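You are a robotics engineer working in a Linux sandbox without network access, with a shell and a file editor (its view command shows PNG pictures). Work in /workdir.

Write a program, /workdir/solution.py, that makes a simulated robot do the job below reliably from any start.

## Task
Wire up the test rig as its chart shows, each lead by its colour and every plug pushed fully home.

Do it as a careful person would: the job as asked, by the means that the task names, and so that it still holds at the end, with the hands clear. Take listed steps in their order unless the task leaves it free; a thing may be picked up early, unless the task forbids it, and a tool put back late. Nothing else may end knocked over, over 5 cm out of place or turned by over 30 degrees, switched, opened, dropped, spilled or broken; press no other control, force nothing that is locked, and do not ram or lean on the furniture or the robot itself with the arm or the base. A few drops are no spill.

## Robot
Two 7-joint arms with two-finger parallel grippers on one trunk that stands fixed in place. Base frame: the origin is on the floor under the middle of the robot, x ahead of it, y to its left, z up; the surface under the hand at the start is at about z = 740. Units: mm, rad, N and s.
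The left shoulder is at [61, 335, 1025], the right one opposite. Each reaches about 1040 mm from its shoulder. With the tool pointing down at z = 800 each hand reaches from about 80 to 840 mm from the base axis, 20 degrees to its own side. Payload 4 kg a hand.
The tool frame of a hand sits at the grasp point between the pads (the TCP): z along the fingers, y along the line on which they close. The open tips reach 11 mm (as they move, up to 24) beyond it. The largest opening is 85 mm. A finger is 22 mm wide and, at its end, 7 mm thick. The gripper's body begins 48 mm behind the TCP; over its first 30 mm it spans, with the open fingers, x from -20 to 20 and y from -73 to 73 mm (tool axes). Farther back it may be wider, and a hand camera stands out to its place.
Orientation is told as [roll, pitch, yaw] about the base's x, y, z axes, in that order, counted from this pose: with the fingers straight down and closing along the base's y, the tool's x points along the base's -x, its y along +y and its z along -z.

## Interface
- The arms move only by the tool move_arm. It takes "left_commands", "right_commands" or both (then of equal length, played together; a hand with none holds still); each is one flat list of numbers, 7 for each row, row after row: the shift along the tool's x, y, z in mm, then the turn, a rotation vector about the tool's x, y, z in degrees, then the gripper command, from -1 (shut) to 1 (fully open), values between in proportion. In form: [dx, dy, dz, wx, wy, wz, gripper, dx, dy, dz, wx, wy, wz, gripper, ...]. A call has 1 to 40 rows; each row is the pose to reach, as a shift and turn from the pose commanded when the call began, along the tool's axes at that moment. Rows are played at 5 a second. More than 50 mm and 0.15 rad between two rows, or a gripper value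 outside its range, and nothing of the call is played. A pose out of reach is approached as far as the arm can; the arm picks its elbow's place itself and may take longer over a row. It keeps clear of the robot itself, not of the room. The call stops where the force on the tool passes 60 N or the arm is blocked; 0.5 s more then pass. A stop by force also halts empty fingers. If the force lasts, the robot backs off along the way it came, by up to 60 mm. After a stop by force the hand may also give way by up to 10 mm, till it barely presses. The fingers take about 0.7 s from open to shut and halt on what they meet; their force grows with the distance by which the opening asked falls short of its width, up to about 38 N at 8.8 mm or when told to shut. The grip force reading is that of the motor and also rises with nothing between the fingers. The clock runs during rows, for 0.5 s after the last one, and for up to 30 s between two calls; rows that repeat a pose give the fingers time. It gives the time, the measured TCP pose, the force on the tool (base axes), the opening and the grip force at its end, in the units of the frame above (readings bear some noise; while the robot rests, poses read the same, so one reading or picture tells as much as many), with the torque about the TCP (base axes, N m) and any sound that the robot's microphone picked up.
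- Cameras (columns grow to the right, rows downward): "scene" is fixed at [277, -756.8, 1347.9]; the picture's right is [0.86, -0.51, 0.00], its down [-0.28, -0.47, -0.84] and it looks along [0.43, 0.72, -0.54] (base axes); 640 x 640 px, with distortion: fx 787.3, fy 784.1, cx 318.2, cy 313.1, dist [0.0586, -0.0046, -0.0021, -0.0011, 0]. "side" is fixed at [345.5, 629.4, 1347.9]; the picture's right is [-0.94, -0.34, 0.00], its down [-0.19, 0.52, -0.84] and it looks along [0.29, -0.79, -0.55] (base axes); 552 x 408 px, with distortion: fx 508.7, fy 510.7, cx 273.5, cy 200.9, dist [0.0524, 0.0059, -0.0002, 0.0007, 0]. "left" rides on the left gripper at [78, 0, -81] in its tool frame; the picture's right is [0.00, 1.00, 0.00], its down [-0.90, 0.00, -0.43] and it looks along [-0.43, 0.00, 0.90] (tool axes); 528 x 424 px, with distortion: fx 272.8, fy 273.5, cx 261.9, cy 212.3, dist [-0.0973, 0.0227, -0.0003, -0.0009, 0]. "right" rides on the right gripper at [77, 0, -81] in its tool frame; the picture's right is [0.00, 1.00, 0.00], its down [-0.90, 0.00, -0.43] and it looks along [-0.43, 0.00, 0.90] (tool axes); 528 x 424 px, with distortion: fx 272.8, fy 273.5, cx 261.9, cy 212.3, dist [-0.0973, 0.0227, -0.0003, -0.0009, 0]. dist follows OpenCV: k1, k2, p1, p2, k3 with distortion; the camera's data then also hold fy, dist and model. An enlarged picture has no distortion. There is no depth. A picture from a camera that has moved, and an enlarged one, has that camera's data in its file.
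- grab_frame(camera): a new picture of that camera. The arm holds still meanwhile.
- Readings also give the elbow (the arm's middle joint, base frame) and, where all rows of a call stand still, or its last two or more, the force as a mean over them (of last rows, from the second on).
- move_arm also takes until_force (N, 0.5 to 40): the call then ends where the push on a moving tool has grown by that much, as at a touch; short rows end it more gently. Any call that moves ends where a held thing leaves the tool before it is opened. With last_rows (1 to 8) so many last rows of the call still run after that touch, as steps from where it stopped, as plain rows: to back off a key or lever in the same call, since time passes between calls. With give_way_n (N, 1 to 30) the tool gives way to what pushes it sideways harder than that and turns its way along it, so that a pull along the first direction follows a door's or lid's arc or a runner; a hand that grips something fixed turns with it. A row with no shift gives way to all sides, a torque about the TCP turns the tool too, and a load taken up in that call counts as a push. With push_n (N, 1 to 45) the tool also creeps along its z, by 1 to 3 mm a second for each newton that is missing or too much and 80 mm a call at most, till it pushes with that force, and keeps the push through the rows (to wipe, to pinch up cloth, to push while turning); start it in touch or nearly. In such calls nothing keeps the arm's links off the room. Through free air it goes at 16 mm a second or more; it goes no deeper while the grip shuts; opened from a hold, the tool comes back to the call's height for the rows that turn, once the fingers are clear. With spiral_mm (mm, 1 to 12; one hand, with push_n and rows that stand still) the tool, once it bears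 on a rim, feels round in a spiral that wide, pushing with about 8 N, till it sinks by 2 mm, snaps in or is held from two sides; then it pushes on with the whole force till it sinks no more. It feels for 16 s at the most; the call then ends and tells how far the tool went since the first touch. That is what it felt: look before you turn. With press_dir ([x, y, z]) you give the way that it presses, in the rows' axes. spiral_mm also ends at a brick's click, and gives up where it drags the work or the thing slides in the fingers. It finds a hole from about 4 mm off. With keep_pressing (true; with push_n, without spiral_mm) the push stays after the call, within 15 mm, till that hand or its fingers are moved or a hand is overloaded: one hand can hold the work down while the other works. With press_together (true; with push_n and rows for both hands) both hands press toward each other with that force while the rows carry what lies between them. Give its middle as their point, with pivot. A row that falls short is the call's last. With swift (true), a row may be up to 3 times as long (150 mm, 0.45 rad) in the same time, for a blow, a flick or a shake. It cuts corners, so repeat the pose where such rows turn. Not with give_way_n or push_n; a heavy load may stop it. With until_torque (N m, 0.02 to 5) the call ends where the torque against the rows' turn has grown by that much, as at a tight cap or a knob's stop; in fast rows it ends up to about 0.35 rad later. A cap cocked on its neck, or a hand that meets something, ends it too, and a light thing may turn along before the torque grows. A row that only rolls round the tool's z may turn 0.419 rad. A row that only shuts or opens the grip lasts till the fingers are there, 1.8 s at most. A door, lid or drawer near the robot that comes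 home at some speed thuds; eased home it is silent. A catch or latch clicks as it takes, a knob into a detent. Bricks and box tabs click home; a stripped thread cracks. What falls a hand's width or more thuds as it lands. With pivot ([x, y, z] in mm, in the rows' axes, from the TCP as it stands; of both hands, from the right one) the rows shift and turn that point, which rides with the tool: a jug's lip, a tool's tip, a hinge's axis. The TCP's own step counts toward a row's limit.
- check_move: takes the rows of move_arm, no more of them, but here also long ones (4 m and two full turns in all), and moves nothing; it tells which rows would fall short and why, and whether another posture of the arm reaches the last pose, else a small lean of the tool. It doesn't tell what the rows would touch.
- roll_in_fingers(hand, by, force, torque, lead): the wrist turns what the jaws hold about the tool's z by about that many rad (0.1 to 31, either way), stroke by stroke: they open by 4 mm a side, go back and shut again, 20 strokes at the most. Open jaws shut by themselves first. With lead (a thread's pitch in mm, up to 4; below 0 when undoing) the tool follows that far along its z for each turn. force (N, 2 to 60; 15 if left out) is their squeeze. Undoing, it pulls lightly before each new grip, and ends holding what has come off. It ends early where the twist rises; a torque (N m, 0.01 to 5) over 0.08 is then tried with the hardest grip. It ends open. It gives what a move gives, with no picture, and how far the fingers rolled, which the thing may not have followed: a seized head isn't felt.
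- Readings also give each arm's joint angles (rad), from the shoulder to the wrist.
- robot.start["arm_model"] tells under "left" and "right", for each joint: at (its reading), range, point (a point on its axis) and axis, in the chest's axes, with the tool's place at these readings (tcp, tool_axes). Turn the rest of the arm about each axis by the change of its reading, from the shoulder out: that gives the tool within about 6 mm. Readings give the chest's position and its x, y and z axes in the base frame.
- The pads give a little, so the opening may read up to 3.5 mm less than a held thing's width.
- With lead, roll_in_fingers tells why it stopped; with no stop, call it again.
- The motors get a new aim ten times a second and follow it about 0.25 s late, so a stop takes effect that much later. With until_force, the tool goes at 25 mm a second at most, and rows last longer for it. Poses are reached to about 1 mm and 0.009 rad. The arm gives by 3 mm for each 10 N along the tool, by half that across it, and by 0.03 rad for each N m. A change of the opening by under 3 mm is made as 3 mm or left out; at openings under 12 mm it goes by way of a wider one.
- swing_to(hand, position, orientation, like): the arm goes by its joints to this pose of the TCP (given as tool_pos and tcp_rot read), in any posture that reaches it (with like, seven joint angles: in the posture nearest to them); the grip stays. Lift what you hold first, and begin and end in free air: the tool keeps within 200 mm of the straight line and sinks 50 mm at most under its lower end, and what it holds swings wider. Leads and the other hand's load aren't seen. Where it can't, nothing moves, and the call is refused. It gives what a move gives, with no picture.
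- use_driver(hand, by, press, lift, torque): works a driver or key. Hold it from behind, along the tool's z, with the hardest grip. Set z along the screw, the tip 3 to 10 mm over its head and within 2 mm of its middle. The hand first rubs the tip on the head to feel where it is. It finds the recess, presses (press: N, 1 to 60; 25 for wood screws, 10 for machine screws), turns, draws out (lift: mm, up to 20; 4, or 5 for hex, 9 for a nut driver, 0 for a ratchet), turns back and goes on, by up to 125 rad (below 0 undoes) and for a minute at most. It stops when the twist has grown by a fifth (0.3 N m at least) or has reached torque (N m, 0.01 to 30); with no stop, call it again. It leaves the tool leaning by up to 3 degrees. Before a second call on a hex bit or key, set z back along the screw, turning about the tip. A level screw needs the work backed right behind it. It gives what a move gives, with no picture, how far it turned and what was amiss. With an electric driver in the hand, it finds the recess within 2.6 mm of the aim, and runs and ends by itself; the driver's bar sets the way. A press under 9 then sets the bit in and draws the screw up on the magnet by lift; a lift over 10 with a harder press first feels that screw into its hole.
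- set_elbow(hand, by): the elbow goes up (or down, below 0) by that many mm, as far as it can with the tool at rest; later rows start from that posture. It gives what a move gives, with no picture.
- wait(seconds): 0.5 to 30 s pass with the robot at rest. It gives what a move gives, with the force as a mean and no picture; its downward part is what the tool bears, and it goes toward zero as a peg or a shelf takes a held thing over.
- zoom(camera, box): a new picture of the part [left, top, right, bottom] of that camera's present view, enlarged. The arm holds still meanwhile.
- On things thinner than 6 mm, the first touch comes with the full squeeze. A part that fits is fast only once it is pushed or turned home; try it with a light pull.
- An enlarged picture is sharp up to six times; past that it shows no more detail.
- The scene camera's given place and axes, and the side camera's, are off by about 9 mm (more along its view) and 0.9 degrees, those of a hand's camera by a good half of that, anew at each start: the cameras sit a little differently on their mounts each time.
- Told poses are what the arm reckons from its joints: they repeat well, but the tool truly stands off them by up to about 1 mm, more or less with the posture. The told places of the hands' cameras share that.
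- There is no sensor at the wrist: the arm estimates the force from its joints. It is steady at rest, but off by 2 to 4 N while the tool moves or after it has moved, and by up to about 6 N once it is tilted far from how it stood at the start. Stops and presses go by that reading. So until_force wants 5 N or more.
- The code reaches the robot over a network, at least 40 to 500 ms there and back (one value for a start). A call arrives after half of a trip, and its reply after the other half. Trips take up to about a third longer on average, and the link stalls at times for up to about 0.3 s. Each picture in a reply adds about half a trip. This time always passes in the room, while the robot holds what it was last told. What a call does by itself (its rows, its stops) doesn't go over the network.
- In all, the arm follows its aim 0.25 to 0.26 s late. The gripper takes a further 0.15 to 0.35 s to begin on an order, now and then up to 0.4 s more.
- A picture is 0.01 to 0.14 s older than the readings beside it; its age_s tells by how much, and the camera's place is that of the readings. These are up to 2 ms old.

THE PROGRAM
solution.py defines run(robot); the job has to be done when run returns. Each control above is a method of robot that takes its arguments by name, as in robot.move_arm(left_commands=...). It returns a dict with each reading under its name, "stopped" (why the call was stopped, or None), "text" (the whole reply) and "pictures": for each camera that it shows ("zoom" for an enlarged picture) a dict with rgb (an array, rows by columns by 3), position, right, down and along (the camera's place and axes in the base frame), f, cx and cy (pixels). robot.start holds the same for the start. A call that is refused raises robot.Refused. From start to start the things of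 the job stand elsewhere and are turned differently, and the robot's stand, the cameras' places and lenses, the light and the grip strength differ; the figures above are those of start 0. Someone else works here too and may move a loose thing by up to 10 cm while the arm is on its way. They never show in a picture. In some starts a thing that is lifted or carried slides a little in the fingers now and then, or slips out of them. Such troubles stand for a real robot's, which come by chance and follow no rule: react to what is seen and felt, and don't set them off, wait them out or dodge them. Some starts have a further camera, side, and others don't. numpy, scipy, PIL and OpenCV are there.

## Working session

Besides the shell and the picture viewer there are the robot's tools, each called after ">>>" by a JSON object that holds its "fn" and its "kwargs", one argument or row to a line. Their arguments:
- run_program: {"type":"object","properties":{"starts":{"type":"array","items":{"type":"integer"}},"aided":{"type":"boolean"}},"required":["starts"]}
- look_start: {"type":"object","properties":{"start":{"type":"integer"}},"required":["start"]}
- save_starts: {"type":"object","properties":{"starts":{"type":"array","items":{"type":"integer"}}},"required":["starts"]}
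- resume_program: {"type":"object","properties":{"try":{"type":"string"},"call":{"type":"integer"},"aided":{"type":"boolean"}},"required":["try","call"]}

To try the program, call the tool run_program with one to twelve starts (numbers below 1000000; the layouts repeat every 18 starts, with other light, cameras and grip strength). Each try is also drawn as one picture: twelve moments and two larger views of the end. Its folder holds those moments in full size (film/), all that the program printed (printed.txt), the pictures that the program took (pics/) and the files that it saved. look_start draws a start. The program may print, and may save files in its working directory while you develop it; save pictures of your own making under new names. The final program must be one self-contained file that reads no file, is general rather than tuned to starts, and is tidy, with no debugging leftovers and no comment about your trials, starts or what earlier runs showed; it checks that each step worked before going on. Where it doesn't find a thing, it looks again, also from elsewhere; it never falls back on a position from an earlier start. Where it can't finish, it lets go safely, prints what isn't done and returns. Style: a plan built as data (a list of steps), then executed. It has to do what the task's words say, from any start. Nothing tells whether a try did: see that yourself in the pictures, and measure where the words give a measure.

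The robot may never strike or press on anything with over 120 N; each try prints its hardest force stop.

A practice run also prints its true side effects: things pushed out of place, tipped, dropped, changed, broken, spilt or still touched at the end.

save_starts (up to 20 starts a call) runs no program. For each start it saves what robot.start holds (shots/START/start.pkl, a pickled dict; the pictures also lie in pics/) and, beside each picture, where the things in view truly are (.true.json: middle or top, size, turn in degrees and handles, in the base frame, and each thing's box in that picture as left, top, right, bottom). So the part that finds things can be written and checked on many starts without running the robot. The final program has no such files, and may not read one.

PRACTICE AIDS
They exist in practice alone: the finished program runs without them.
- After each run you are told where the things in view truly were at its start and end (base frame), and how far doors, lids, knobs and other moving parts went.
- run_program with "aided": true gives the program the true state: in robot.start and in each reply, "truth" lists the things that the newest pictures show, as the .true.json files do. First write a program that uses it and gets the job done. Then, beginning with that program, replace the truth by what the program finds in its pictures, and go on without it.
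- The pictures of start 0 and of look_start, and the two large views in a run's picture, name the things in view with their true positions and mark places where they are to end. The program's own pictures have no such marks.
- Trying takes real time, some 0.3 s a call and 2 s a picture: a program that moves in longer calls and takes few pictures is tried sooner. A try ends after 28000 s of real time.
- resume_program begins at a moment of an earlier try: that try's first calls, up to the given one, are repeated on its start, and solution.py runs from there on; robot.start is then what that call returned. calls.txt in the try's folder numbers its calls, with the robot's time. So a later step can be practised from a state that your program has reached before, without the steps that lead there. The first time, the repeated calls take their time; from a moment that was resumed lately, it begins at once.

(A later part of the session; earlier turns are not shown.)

View /workdir/tmp/m.png

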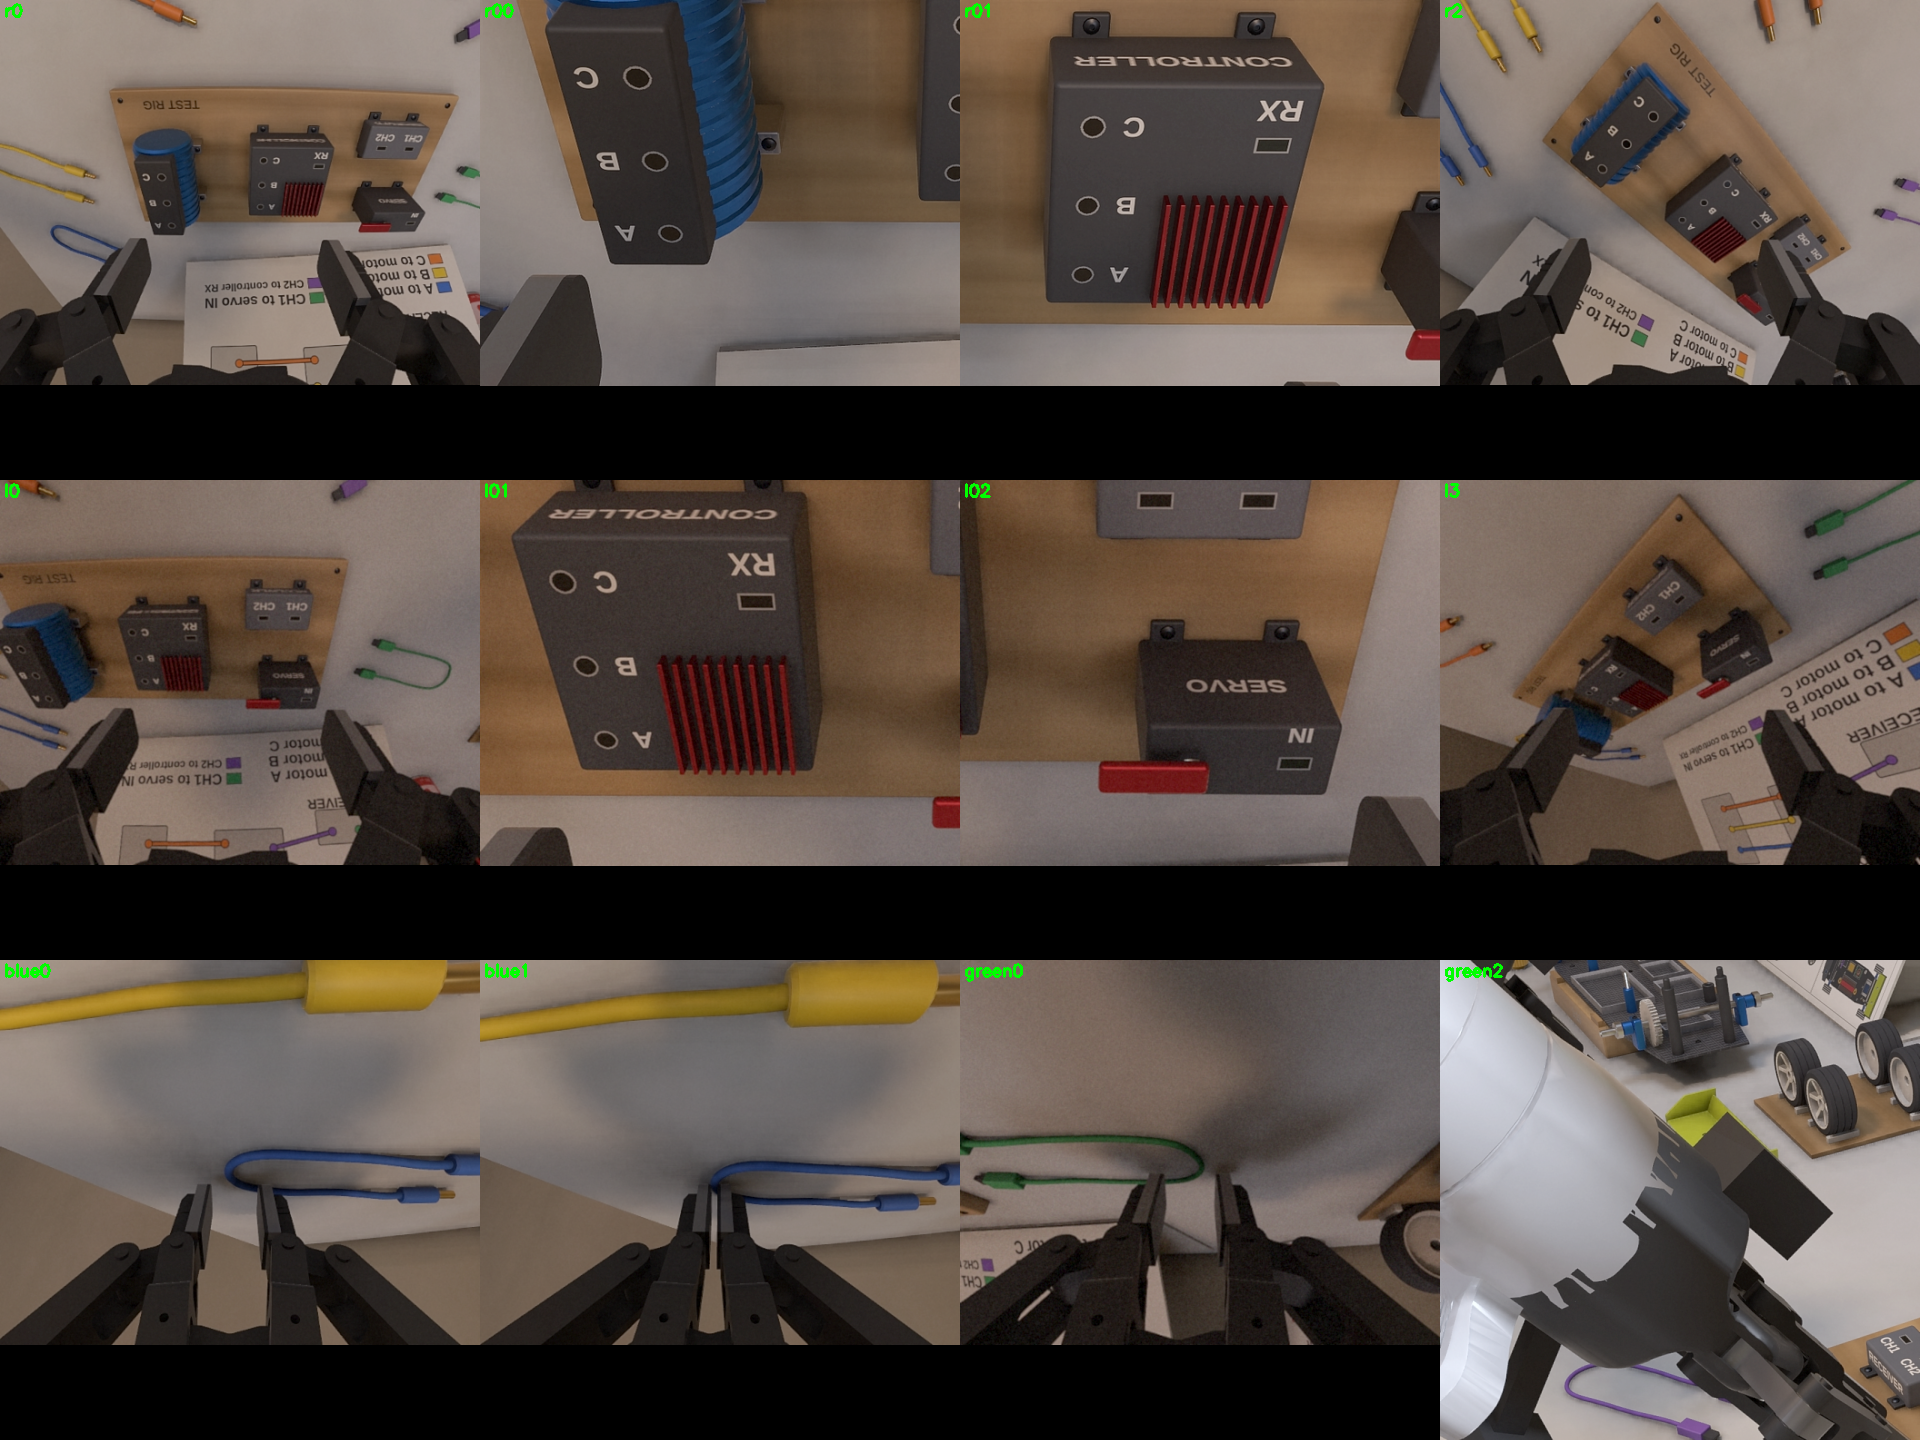

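View /workdir/tmp/m2.png

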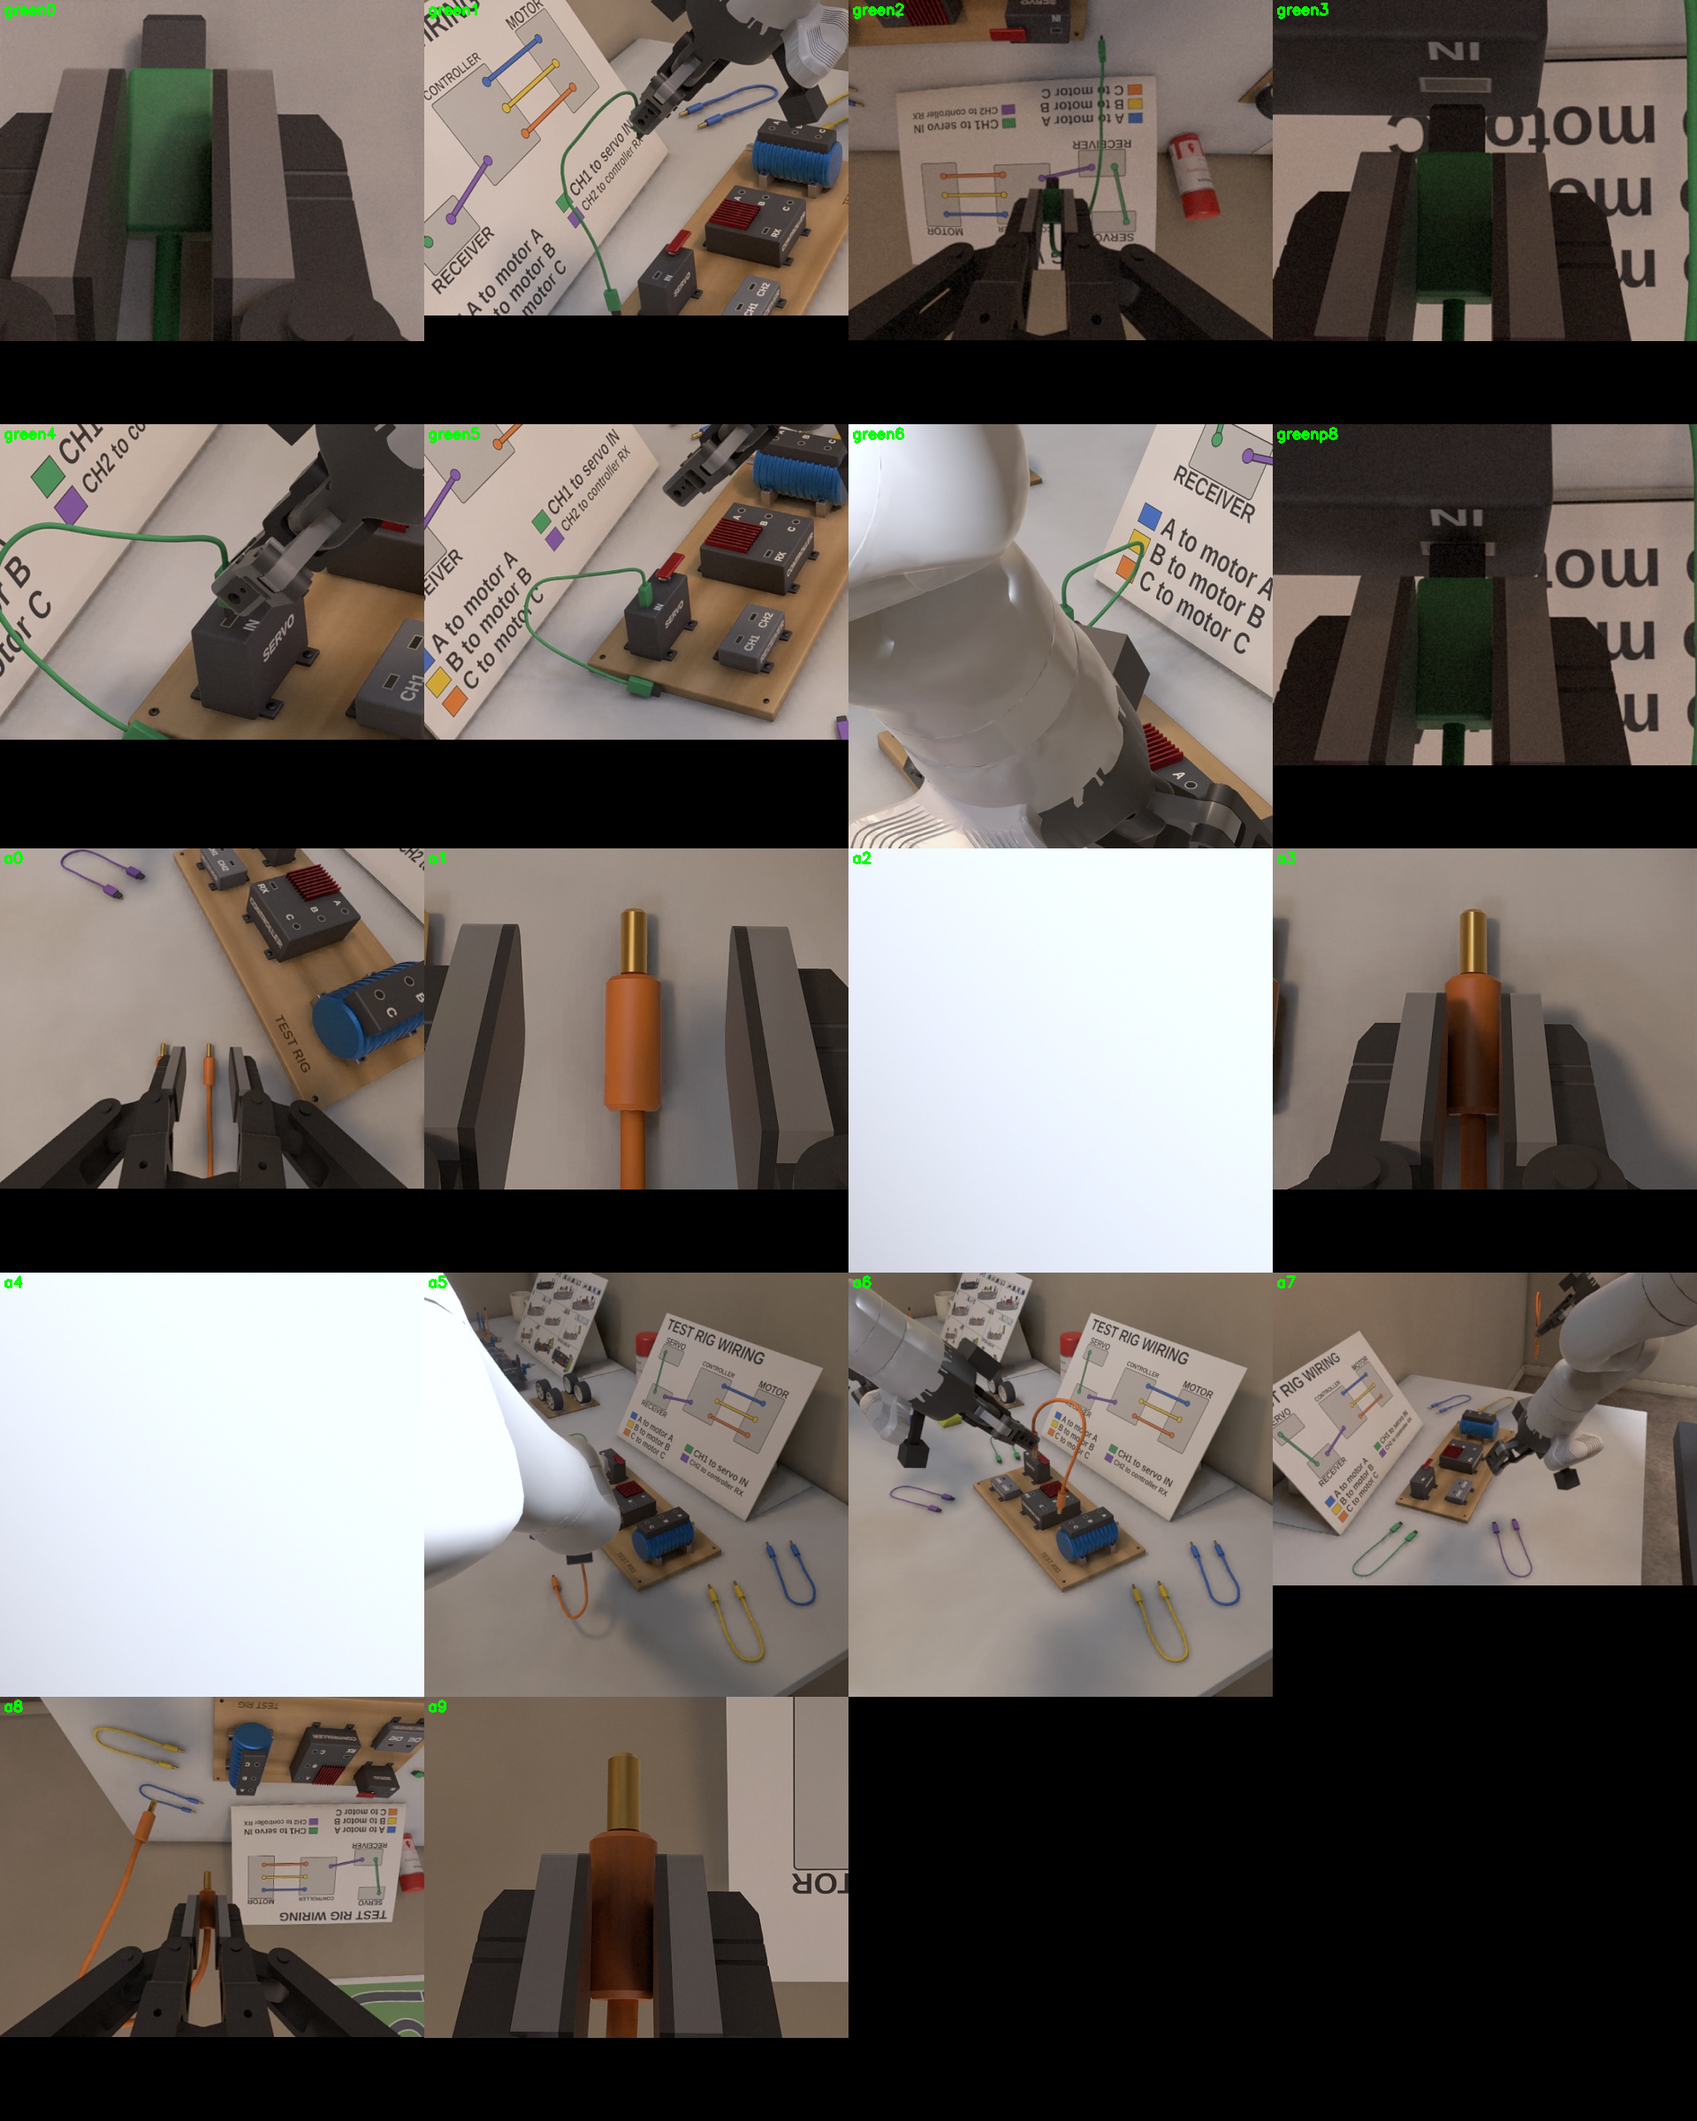

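```bash
mkdir -p /workdir/src && cd /workdir/src && cat > a_base.py <<'E'
"""Wire up the test rig as its chart shows, with two hands and their cameras.

Units are mm, N and degrees. A pose is a 4 x 4 matrix in the base frame.
"""
import cv2
import numpy as np
from scipy.optimize import least_squares
from scipy.spatial.transform import Rotation

# --------------------------------------------------------------------------
# What the robot and the parts are like
# --------------------------------------------------------------------------

HANDS = ("left", "right")
OTHER = {"left": "right", "right": "left"}
SIDE = {"left": 1.0, "right": -1.0}
TABLE_Z = 740.0
UP = np.array([0.0, 0.0, 1.0])

PAD_CORNER = np.array([11.0, 0.0, 24.0])  # tool frame, on the camera's side
LENS = np.array([77.5, 0.0, -81.0])  # tool frame
LENS_AXES = np.array([[0, 1, 0], [-0.902, 0, -0.431], [-0.431, 0, 0.902]])
LENS_F, LENS_CENTRE, LENS_SIZE = 273.0, np.array([262.0, 212.0]), np.array([528, 424])

# The rig's frame lies in the controller's socket B: x to the rear, y to the left.
SOCKETS = {
    "motor A": (28.0, -89.4, 30.0),
    "motor B": (0.0, -89.4, 30.0),
    "motor C": (-28.0, -89.4, 30.0),
    "controller A": (28.0, 0.0, 0.0),
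    "controller B": (0.0, 0.0, 0.0),
    "controller C": (-28.0, 0.0, 0.0),
    "controller RX": (-22.1, 54.3, 0.0),
    "receiver CH2": (-35.2, 121.6, -15.9),
    "receiver CH1": (-35.2, 151.7, -15.9),
    "servo IN": (40.0, 167.7, 14.2),
}
SLOTS = ("controller RX", "receiver CH2", "receiver CH1", "servo IN")
RIG_HEIGHT = 49.2  # of the rig's frame over the table
BOARD_Z = -39.0
BOARD_X, BOARD_Y = (-80.0, 70.0), (-135.0, 195.0)

# Hue, its spread, and the saturation from which a pixel counts.
COLOURS = {
    "blue": (224.0, 14.0, 0.38),
    "yellow": (47.0, 7.0, 0.52),
    "orange": (20.0, 6.5, 0.56),
    "green": (140.0, 26.0, 0.32),
    "purple": (266.0, 17.0, 0.32),
}
WOOD = (32.0, 7.0, 0.36)
BRASS = (40.0, 12.0, 0.45)


class Trouble(Exception):
    """A step did not do what it should."""


# --------------------------------------------------------------------------
# Geometry
# --------------------------------------------------------------------------

def pose(rotation=None, position=(0, 0, 0)):
    result = np.eye(4)
    if rotation is not None:
        result[:3, :3] = rotation
    result[:3, 3] = position
    return result


def turn(axis, degrees):
    return Rotation.from_euler(axis, degrees, degrees=True).as_matrix()


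def spin(vector):
    return Rotation.from_rotvec(vector).as_matrix()


def spin_of(rotation):
    return Rotation.from_matrix(rotation).as_rotvec()


def carry(frame, points):
    """Points given in a frame, told in the frame's parent."""
    return np.asarray(points, float) @ frame[:3, :3].T + frame[:3, 3]


def inverse(frame):
    return pose(frame[:3, :3].T, -frame[:3, :3].T @ frame[:3, 3])


def shifted(frame, shift):
    return pose(frame[:3, :3], frame[:3, 3] + shift)


def backed(tool, distance):
    return shifted(tool, -distance * tool[:3, 2])


def between(first, second, share):
    step = spin_of(first[:3, :3].T @ second[:3, :3])
    return pose(first[:3, :3] @ spin(share * step), first[:3, 3] + share * (second[:3, 3] - first[:3, 3]))


def unit(vector):
    return vector / np.linalg.norm(vector, axis=-1, keepdims=True)


def heading(vector):
    return np.degrees(np.arctan2(vector[1], vector[0]))


def wrap(angle, period=360.0):
    return (angle + period / 2) % period - period / 2


def grid(*axes):
    return np.stack(np.meshgrid(*axes, indexing="ij"), -1).astype(float)


def aim(yaw, lean=0.0):
    """Fingers down, turned by yaw, the wrist leaning to the camera's side."""
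    return turn("z", yaw) @ turn("y", -lean) @ np.diag([-1.0, 1.0, -1.0])


def tool_at(rotation, point, offset=PAD_CORNER):
    """The tool pose that brings a point of the tool to a point of the room."""
    return pose(rotation, np.asarray(point, float) - rotation @ offset)


def tool_seeing(rotation, point, distance, angle=10.0):
    """The tool pose whose camera has a point that far off, clear of the fingers."""
    sight = np.array([-np.sin(np.radians(angle)), 0.0, np.cos(np.radians(angle))])
    return tool_at(rotation, point, LENS + distance * sight)


# --------------------------------------------------------------------------
# Pictures
# --------------------------------------------------------------------------

class Camera:
    """What has been learnt of a hand's camera: its seat and its white."""

    def __init__(self):
        self.seat = np.eye(4)
        self.white = None

    def learn_white(self, rgb):
        pixels = rgb.reshape(-1, 3).astype(np.float32)
        top, low = pixels.max(1), pixels.min(1)
        pale = (top > np.percentile(top, 55)) & (low > 0.62 * top)
        self.white = np.median(pixels[pale if pale.any() else top > 0], axis=0)


class View:
    """A picture with its geometry, and the tools as they stood."""

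    def __init__(self, picture, hand, camera, tools, widths):
        self.hand, self.camera, self.tools, self.widths = hand, camera, tools, widths
        self.rgb = picture["rgb"]
        self.size = np.array(self.rgb.shape[1::-1])
        self.told = pose(np.array([picture[k] for k in ("right", "down", "along")]).T, picture["position"])
        self.focal = np.array([picture["f"], picture.get("fy", picture["f"])], float)
        self.centre = np.array([picture["cx"], picture["cy"]], float)
        self.dist = np.array(picture.get("dist", np.zeros(5)), float)
        self.cache = {}

    @property
    def frame(self):
        return self.told @ self.camera.seat

    @property
    def eye(self):
        return self.frame[:3, 3]

    def project(self, points, seat=None):
        frame = self.frame if seat is None else self.told @ seat
        local = (np.asarray(points, float) - frame[:3, 3]) @ frame[:3, :3]
        flat = local[..., :2] / np.maximum(local[..., 2:], 1e-3)
        if self.dist.any():
            square = np.minimum((flat ** 2).sum(-1, keepdims=True), 2.5)
            flat = flat * (1 + self.dist[0] * square + self.dist[1] * square ** 2)
        return self.centre + self.focal * flat

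    def scale(self, point):
        """Pixels for a millimetre at a point."""
        return self.focal[0] / max((point - self.eye) @ self.frame[:3, 2], 1.0)

    def holds(self, pixels, margin=0):
        return ((pixels >= margin) & (pixels <= self.size - 1 - margin)).all(-1)

    def hsv(self):
        if "hsv" not in self.cache:
            smooth = cv2.GaussianBlur(self.rgb.astype(np.float32), (0, 0), 1.0 if self.focal[0] > 600 else 0.6)
            self.cache["hsv"] = cv2.cvtColor((smooth + 1) / self.camera.white, cv2.COLOR_RGB2HSV)
        return self.cache["hsv"]

    def likeness(self, colour):
        """For each pixel, from 0 to 1, how well it fits a colour."""
        if colour not in self.cache:
            hue, spread, least = colour
            h, s, v = cv2.split(self.hsv())
            near = np.exp(-0.5 * (wrap(h - hue) / spread / 1.25) ** 4)
            self.cache[colour] = (near * ramp(s, least, 0.1) * ramp(v, 0.07, 0.04)).astype(np.float32)
        return self.cache[colour]

    def read(self, image, points):
        """The values that an image of this view has at points of the room."""
        return sample(image, self.project(points))


def ramp(values, middle, half):
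    return np.clip((values - middle + half) / (2 * half), 0.0, 1.0)


def sample(image, pixels):
    """Bilinear values at pixels of any shape; zero outside the image."""
    flat = np.clip(pixels.reshape(-1, 2), -9, 9999).astype(np.float32)
    count = len(flat)
    flat = np.vstack([flat, np.zeros((-count % 1024, 2), np.float32)]).reshape(-1, 1024, 2)
    values = cv2.remap(image, flat, None, cv2.INTER_LINEAR, borderMode=cv2.BORDER_CONSTANT)
    return values.reshape(-1)[:count].reshape(pixels.shape[:-1])


def disc(radius):
    size = 2 * int(round(radius)) + 1
    return cv2.getStructuringElement(cv2.MORPH_ELLIPSE, (size, size))


# --------------------------------------------------------------------------
# The arms
# --------------------------------------------------------------------------

class Arms:
    """Moves both hands by poses, and keeps their latest readings."""

    def __init__(self, robot):
        self.robot = robot
        self.readings = dict(robot.start)
        self.cameras = {hand: Camera() for hand in HANDS}
        self.commanded = {hand: self.tool(hand) for hand in HANDS}
        self.opening = {hand: min(85.0, self.width(hand)) for hand in HANDS}
        self.heard = ""

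    def tool(self, hand):
        angles = Rotation.from_euler("xyz", self.readings[hand + "_tcp_rot"]).as_matrix()
        return pose(angles @ aim(0), self.readings[hand + "_tool_pos"])

    def width(self, hand):
        return float(self.readings[hand + "_grip_width"])

    def force(self, hand):
        return np.array(self.readings[hand + "_ft_force"], float)

    def note(self, reply):
        self.readings.update(reply)
        self.heard += " ".join(line for line in reply.get("text", "").splitlines() if "heard" in line)
        return reply

    def rows(self, hand, poses):
        back, numbers = inverse(self.commanded[hand]), []
        for target in poses:
            step = back @ target
            numbers += [*step[:3, 3], *np.degrees(spin_of(step[:3, :3])), self.opening[hand] / 42.5 - 1]
        return [float(number) for number in numbers]

    def play(self, tracks, **options):
        """One call: a list of poses for each hand. Returns why it stopped."""
        commands = {hand + "_commands": self.rows(hand, track) for hand, track in tracks.items()}
        reply = self.note(self.robot.move_arm(**commands, **options))
        for hand, track in tracks.items():
            self.commanded[hand] = self.tool(hand) if reply["stopped"] else track[-1]
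        return reply["stopped"]

    def tracks(self, waypoints, step, swing):
        hands = [hand for hand in HANDS if any(hand in waypoint for waypoint in waypoints)]
        now = {hand: self.commanded[hand] for hand in hands}
        tracks = {hand: [] for hand in hands}
        for waypoint in waypoints:
            goal = {**now, **waypoint}
            gaps = [inverse(now[hand]) @ goal[hand] for hand in hands]
            need = max(max(np.linalg.norm(gap[:3, 3]) / step,
                           np.linalg.norm(spin_of(gap[:3, :3])) / swing) for gap in gaps)
            count = max(1, int(np.ceil(need)))
            for hand in hands:
                tracks[hand] += [between(now[hand], goal[hand], (k + 1) / count) for k in range(count)]
            now = goal
        return tracks

    def move(self, *waypoints, step=40.0, swing=0.13, rest=0, **options):
        """Go through waypoints, each a dict of poses by hand, in free air."""
        tracks = self.tracks(waypoints, step, swing)
        tracks = {hand: track + track[-1:] * rest for hand, track in tracks.items()}
        for first in range(0, len(next(iter(tracks.values()))), 40):
            stopped = self.play({hand: track[first:first + 40] for hand, track in tracks.items()}, **options)
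            short = [hand for hand in tracks if self.lag(hand) > 5.0]
            if short and not stopped:
                self.play({hand: [self.commanded[hand]] * 2 for hand in short})
                short = [hand for hand in tracks if self.lag(hand) > 5.0]
            if stopped or short:
                self.commanded.update({hand: self.tool(hand) for hand in short})
                raise Trouble(stopped or "the %s hand fell short of its aim" % short[0])

    def lag(self, hand):
        gap = inverse(self.commanded[hand]) @ self.tool(hand)
        return max(np.linalg.norm(gap[:3, 3]), 100 * np.linalg.norm(spin_of(gap[:3, :3])))

    def grip(self, hand, opening):
        self.opening[hand] = opening
        self.play({hand: [self.commanded[hand]] * 3})
        return self.width(hand)

    def view(self, hand, picture):
        camera = self.cameras[hand]
        if camera.white is None:
            camera.learn_white(picture["rgb"])
        return View(picture, hand, camera, {h: self.tool(h) for h in HANDS}, {h: self.width(h) for h in HANDS})

    def look(self, hand):
        return self.view(hand, self.note(self.robot.grab_frame(camera=hand))["pictures"][hand])

    def zoom(self, hand, points, margin):
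        """An enlarged picture that holds these points with a margin in mm."""
        lens = self.tool(hand) @ pose(LENS_AXES.T, LENS) @ self.cameras[hand].seat
        local = carry(inverse(lens), np.atleast_2d(points))
        depth = np.maximum(local[:, 2:], 30.0)
        pixels, pad = LENS_CENTRE + LENS_F * local[:, :2] / depth, LENS_F * margin / depth
        low, high = (pixels - pad).min(0), (pixels + pad).max(0)
        half = LENS_SIZE / 2 * np.clip(((high - low) / LENS_SIZE).max(), 1 / 6, 1.0)
        middle = np.clip((low + high) / 2, half, LENS_SIZE - half)
        box = [int(round(value)) for value in (*(middle - half), *(middle + half))]
        return self.view(hand, self.note(self.robot.zoom(camera=hand, box=box))["pictures"]["zoom"])


E
cat > b_rig.py <<'E'
# --------------------------------------------------------------------------
# Finding the rig
# --------------------------------------------------------------------------

RING_PITCH = 0.2  # mm for a pixel of a socket's plan view


def find_board(views):
    """A rough pose of the rig from its wooden board, or None."""
    pitch = 2.0
    plane = grid(np.arange(300, 1000, pitch), np.arange(-480, 480, pitch), [TABLE_Z + RIG_HEIGHT + BOARD_Z])[:, :, 0]
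    wood = np.max([view.read(view.likeness(WOOD), plane) for view in views], axis=0) > 0.5
    wood = cv2.morphologyEx(wood.astype(np.uint8), cv2.MORPH_OPEN, disc(2))
    count, labels = cv2.connectedComponents(cv2.morphologyEx(wood, cv2.MORPH_CLOSE, disc(5)))
    size = np.array([np.ptp(BOARD_X), np.ptp(BOARD_Y)])
    found = []
    for label in range(1, count):
        points = plane[labels == label][:, :2]
        if len(points) * pitch ** 2 < 0.2 * size.prod():
            continue
        middle, sides, angle = cv2.minAreaRect(points.astype(np.float32))
        if sides[0] > sides[1]:
            sides, angle = sides[::-1], angle + 90
        found.append((np.abs(sides - size).max(), middle, wrap(angle, 180)))
    if not found or min(found)[0] > 45:
        return None
    _, middle, yaw = min(found)
    board = pose(turn("z", yaw), [*middle, TABLE_Z + RIG_HEIGHT])
    return board @ pose(None, [-np.mean(BOARD_X), -np.mean(BOARD_Y), 0])


def ring_template(slot):
    x, y = np.moveaxis(grid(*[np.arange(-32, 33) * RING_PITCH] * 2), -1, 0)
    outside = np.maximum(np.abs(x) - 2.3, np.abs(y) - 5.0) if slot else np.hypot(x, y) - 3.4
    template = np.exp(-0.5 * (outside / 0.4) ** 2) - 0.25 * (outside < 0)
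    return template[10:-10].astype(np.float32) if slot else template[6:-6, 6:-6].astype(np.float32)


def ring_match(view, rig, name, reach):
    """How well a socket's light rim fits, for each shift within reach."""
    template = ring_template(name in SLOTS)
    spans = [(np.arange(n + 2 * round(reach / RING_PITCH)) - (n - 1) / 2) * RING_PITCH - reach for n in template.shape]
    plane = carry(rig, grid(*spans, [0])[:, :, 0] + SOCKETS[name])
    patch = view.read(np.sqrt(view.hsv()[..., 2]), plane)
    return cv2.matchTemplate(patch, template, cv2.TM_CCOEFF_NORMED)


def peak(scores):
    """The place of the greatest score, in fractions of a cell."""
    cell = np.array(np.unravel_index(scores.argmax(), scores.shape))
    weights = np.maximum(scores - 0.9 * scores.max(), 0)
    cells = grid(*[np.arange(n) for n in scores.shape])
    weights = weights * (np.linalg.norm(cells - cell, axis=-1) < 6)
    return (cells * weights[..., None]).sum((0, 1)) / weights.sum() if weights.any() else cell


def find_rings(view, rig, reach, names=SOCKETS, least=0.55):
    """The pixels of the sockets' middles, by name."""
    names = [name for name in names if view.holds(view.project(carry(rig, SOCKETS[name])), 12)]
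    matches = {name: ring_match(view, rig, name, reach) for name in names}
    if not matches:
        return {}
    slack = disc(2.0 / RING_PITCH)
    together = sum(cv2.dilate(np.maximum(match, 0) ** 2, slack) for match in matches.values())
    shift = np.array(np.unravel_index(cv2.blur(together, (9, 9)).argmax(), together.shape))
    near = np.linalg.norm(grid(*[np.arange(n) for n in together.shape]) - shift, axis=-1) < 4.0 / RING_PITCH
    rings = {}
    for name, match in matches.items():
        if (match * near).max() > least:
            offset = peak(match * near) * RING_PITCH - reach
            rings[name] = view.project(carry(rig, np.add(SOCKETS[name], [*offset, 0])))
    return rings


def adjust(views, sightings, rig):
    """Fit the rig's pose and both cameras' seats to the sockets seen.

    Returns the rig, the seats and each sighting's miss in mm.
    """
    def unpack(x):
        seats = {hand: pose(spin(x[6 * k + 3:6 * k + 6] / 100), x[6 * k:6 * k + 3]) for k, hand in enumerate(HANDS)}
        return rig @ pose(turn("z", x[15]), x[12:15]), seats

    def misses(x):
        moved, seats = unpack(x)
        parts = []
        for view, rings in zip(views, sightings):
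            if rings:
                points = carry(moved, [SOCKETS[name] for name in rings])
                parts.append((view.project(points, seats[view.hand]) - list(rings.values())) / view.scale(points[0]))
        return np.vstack(parts)

    spread = np.array([5, 5, 5, 0.8, 0.8, 0.8] * 2 + [50, 50, 5, 20])
    x = np.zeros(16)
    for tolerance in (3.0, 0.3):
        x = least_squares(lambda x: np.r_[misses(x).ravel() / tolerance, x / spread], x, loss="soft_l1").x
    return (*unpack(x), np.linalg.norm(misses(x), axis=1))


def fit_rig(views, rig):
    """The rig's exact pose. Sets the cameras' seats on the way."""
    for reach in (16.0, 6.0, 3.0):
        sightings = [find_rings(view, rig, reach) for view in views]
        for hand in HANDS:
            if sum(len(rings) >= 3 for view, rings in zip(views, sightings) if view.hand == hand) < 2:
                raise Trouble("the %s camera sees too few sockets" % hand)
        rig, seats, misses = adjust(views, sightings, rig)
        for view in views:
            view.camera.seat = seats[view.hand]
    if np.median(misses) > 0.6 or len(misses) < 4 * len(views):
        raise Trouble("the sockets seen do not fit the rig")
    return rig


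E
cat > z_survey.py <<'E'
import pickle
def keep(name, v):
    pickle.dump(dict(pic=dict(rgb=v.rgb, right=v.told[:3,0], down=v.told[:3,1], along=v.told[:3,2], position=v.told[:3,3], f=v.focal[0], fy=v.focal[1], cx=v.centre[0], cy=v.centre[1], dist=v.dist), hand=v.hand, tools=v.tools, widths=v.widths, white=v.camera.white, seat=v.camera.seat), open(name + '.pkl', 'wb'))
    cv2.imwrite(name + '.png', v.rgb[:, :, ::-1])
    return v
def run(robot):
    np.set_printoptions(precision=2, suppress=True, linewidth=200)
    a = Arms(robot)
    a.move({h: pose(aim(0, 5), [540, SIDE[h] * 170, 1040]) for h in HANDS}, step=45, rest=1)
    views = [keep('w_' + h, a.look(h)) for h in HANDS]
    rig = find_board(views)
    print('board', None if rig is None else (rig[:3, 3], heading(rig[:3, 0])))
    if rig is None: return
    yaw = heading(rig[:3, 0])
    group = {'right': list(SOCKETS)[:7], 'left': list(SOCKETS)[3:]}
    spot = {'right': [0, -95, 10], 'left': [0, 165, 0]}
    views = []
    for k, (turns, lean, far) in enumerate((((45, 35), 0, 280), ((-35, -45), 0, 280), ((-35, 35), 35, 230), ((-5, 5), 35, 260))):
        try:
            a.move({h: tool_seeing(aim(yaw + t, lean), carry(rig, spot[h]), far) for h, t in zip(HANDS, turns)}, step=45, rest=1)
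        except Trouble as e: print(k, e, a.readings['text'][-400:])
        for h in HANDS: views.append(keep('s%d_%s' % (k, h), a.zoom(h, carry(rig, [SOCKETS[n] for n in group[h]]), 22)))
    a.move({h: pose(aim(0, 40), carry(rig, [-70, 60 + SIDE[h] * 150, 220])) for h in HANDS}, step=45, rest=1)
    for h in HANDS: keep('c_' + h, a.look(h))
    rig = fit_rig(views, rig)
    print('rig', rig[:3, 3], heading(rig[:3, 0]), a.readings['time_s'])
E
cat a_base.py b_rig.py z_survey.py > ../solution.py; cd ..; cat > dev/t_board.py <<'E'
import sys,pickle; sys.path.insert(0,'/workdir'); from solution import *
np.set_printoptions(precision=1,suppress=True)
for i in range(18):
    s=pickle.load(open(f'/workdir/shots/{i}/start.pkl','rb'))
    class R: start=s
    a=Arms(R); vs=[a.view(h,s['pictures'][h]) for h in HANDS]
    r=find_board(vs); print(i,None if r is None else (r[:3,3],round(heading(r[:3,0]),1)),[v.camera.white for v in vs],s['left_tool_pos'],s['right_tool_pos'])
E
python3 dev/t_board.py
```

```text
0 (array([ 662. , -106. ,  789.2]), np.float64(0.0)) [array([107.,  89.,  79.], dtype=float32), array([131., 116., 105.], dtype=float32)] [449.6, 95.6, 1045.0] [437.4, -322.9, 1091.2]
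1 (array([713.3, -55.9, 789.2]), np.float64(0.5)) [array([175., 145., 129.], dtype=float32), array([221., 190., 170.], dtype=float32)] [440.4, 132.4, 1050.3] [478.6, -257.5, 1067.2]
2 (array([670. , -63. , 789.2]), np.float64(0.0)) [array([146., 124., 119.], dtype=float32), array([153., 136., 130.], dtype=float32)] [440.3, 131.6, 1088.9] [392.9, -239.6, 1107.9]
3 (array([663. , -49. , 789.2]), np.float64(0.0)) [array([151., 131., 122.], dtype=float32), array([177., 146., 125.], dtype=float32)] [445.7, 113.2, 1112.9] [410.3, -208.2, 1088.7]
4 (array([670. , -45. , 789.2]), np.float64(0.0)) [array([187., 171., 158.], dtype=float32), array([168., 154., 144.], dtype=float32)] [508.9, 189.5, 1020.7] [486.0, -243.7, 1048.2]
5 (array([ 669.3, -103.6,  789.2]), np.float64(-1.2)) [array([160., 135., 113.], dtype=float32), array([190., 158., 135.], dtype=float32)] [453.3, 77.4, 1030.8] [475.7, -261.7, 1027.9]
6 (array([665.6,  -0.1, 789.2]), np.float64(-0.6)) [array([135., 118., 108.], dtype=float32), array([151., 133., 118.], dtype=float32)] [507.5, 194.1, 1050.1] [433.0, -154.8, 1054.7]
7 (array([ 616.9, -102.5,  789.2]), np.float64(-0.5)) [array([166., 152., 146.], dtype=float32), array([179., 155., 145.], dtype=float32)] [441.1, 131.7, 1105.2] [453.2, -300.3, 1061.1]
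8 (array([620. ,  -2. , 789.2]), np.float64(0.0)) [array([158., 142., 133.], dtype=float32), array([134., 116., 101.], dtype=float32)] [418.9, 188.9, 1071.0] [499.4, -214.1, 1005.9]
9 (array([666. , -48. , 789.2]), np.float64(0.0)) [array([157., 147., 144.], dtype=float32), array([172., 148., 132.], dtype=float32)] [434.7, 150.3, 1096.9] [454.5, -297.1, 1091.3]
10 (array([670.8,  -2.2, 789.2]), np.float64(0.7)) [array([169., 148., 141.], dtype=float32), array([173., 148., 129.], dtype=float32)] [498.2, 217.8, 1038.1] [504.9, -200.6, 1050.8]
11 (array([ 721. , -104. ,  789.2]), np.float64(0.0)) [array([160., 144., 139.], dtype=float32), array([174., 152., 139.], dtype=float32)] [451.6, 87.7, 1111.6] [409.8, -209.4, 1079.3]
12 (array([611. ,   0. , 789.2]), np.float64(0.0)) [array([176., 149., 133.], dtype=float32), array([135., 125., 116.], dtype=float32)] [417.8, 192.5, 1071.9] [497.8, -216.3, 1009.1]
13 (array([ 717. , -111. ,  789.2]), np.float64(0.0)) [array([159., 140., 133.], dtype=float32), array([166., 142., 126.], dtype=float32)] [452.8, 76.2, 1108.5] [512.1, -362.2, 1030.6]
14 (array([ 614. , -153. ,  789.2]), np.float64(0.0)) [array([165., 155., 147.], dtype=float32), array([137., 126., 117.], dtype=float32)] [448.1, 102.5, 1074.0] [501.0, -401.7, 1026.4]
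15 (array([660. , -52. , 789.2]), np.float64(0.0)) [array([134., 113.,  98.], dtype=float32), array([160., 138., 120.], dtype=float32)] [441.2, 128.9, 1111.2] [386.2, -249.7, 1110.8]
16 (array([622. ,  -5. , 789.2]), np.float64(0.0)) [array([140., 120., 110.], dtype=float32), array([143., 122., 108.], dtype=float32)] [495.3, 223.5, 1066.0] [500.0, -213.0, 1007.1]
17 (array([616. , -11. , 789.2]), np.float64(0.0)) [array([164., 146., 136.], dtype=float32), array([172., 153., 143.], dtype=float32)] [422.2, 182.4, 1088.7] [483.3, -249.0, 1026.4]
```

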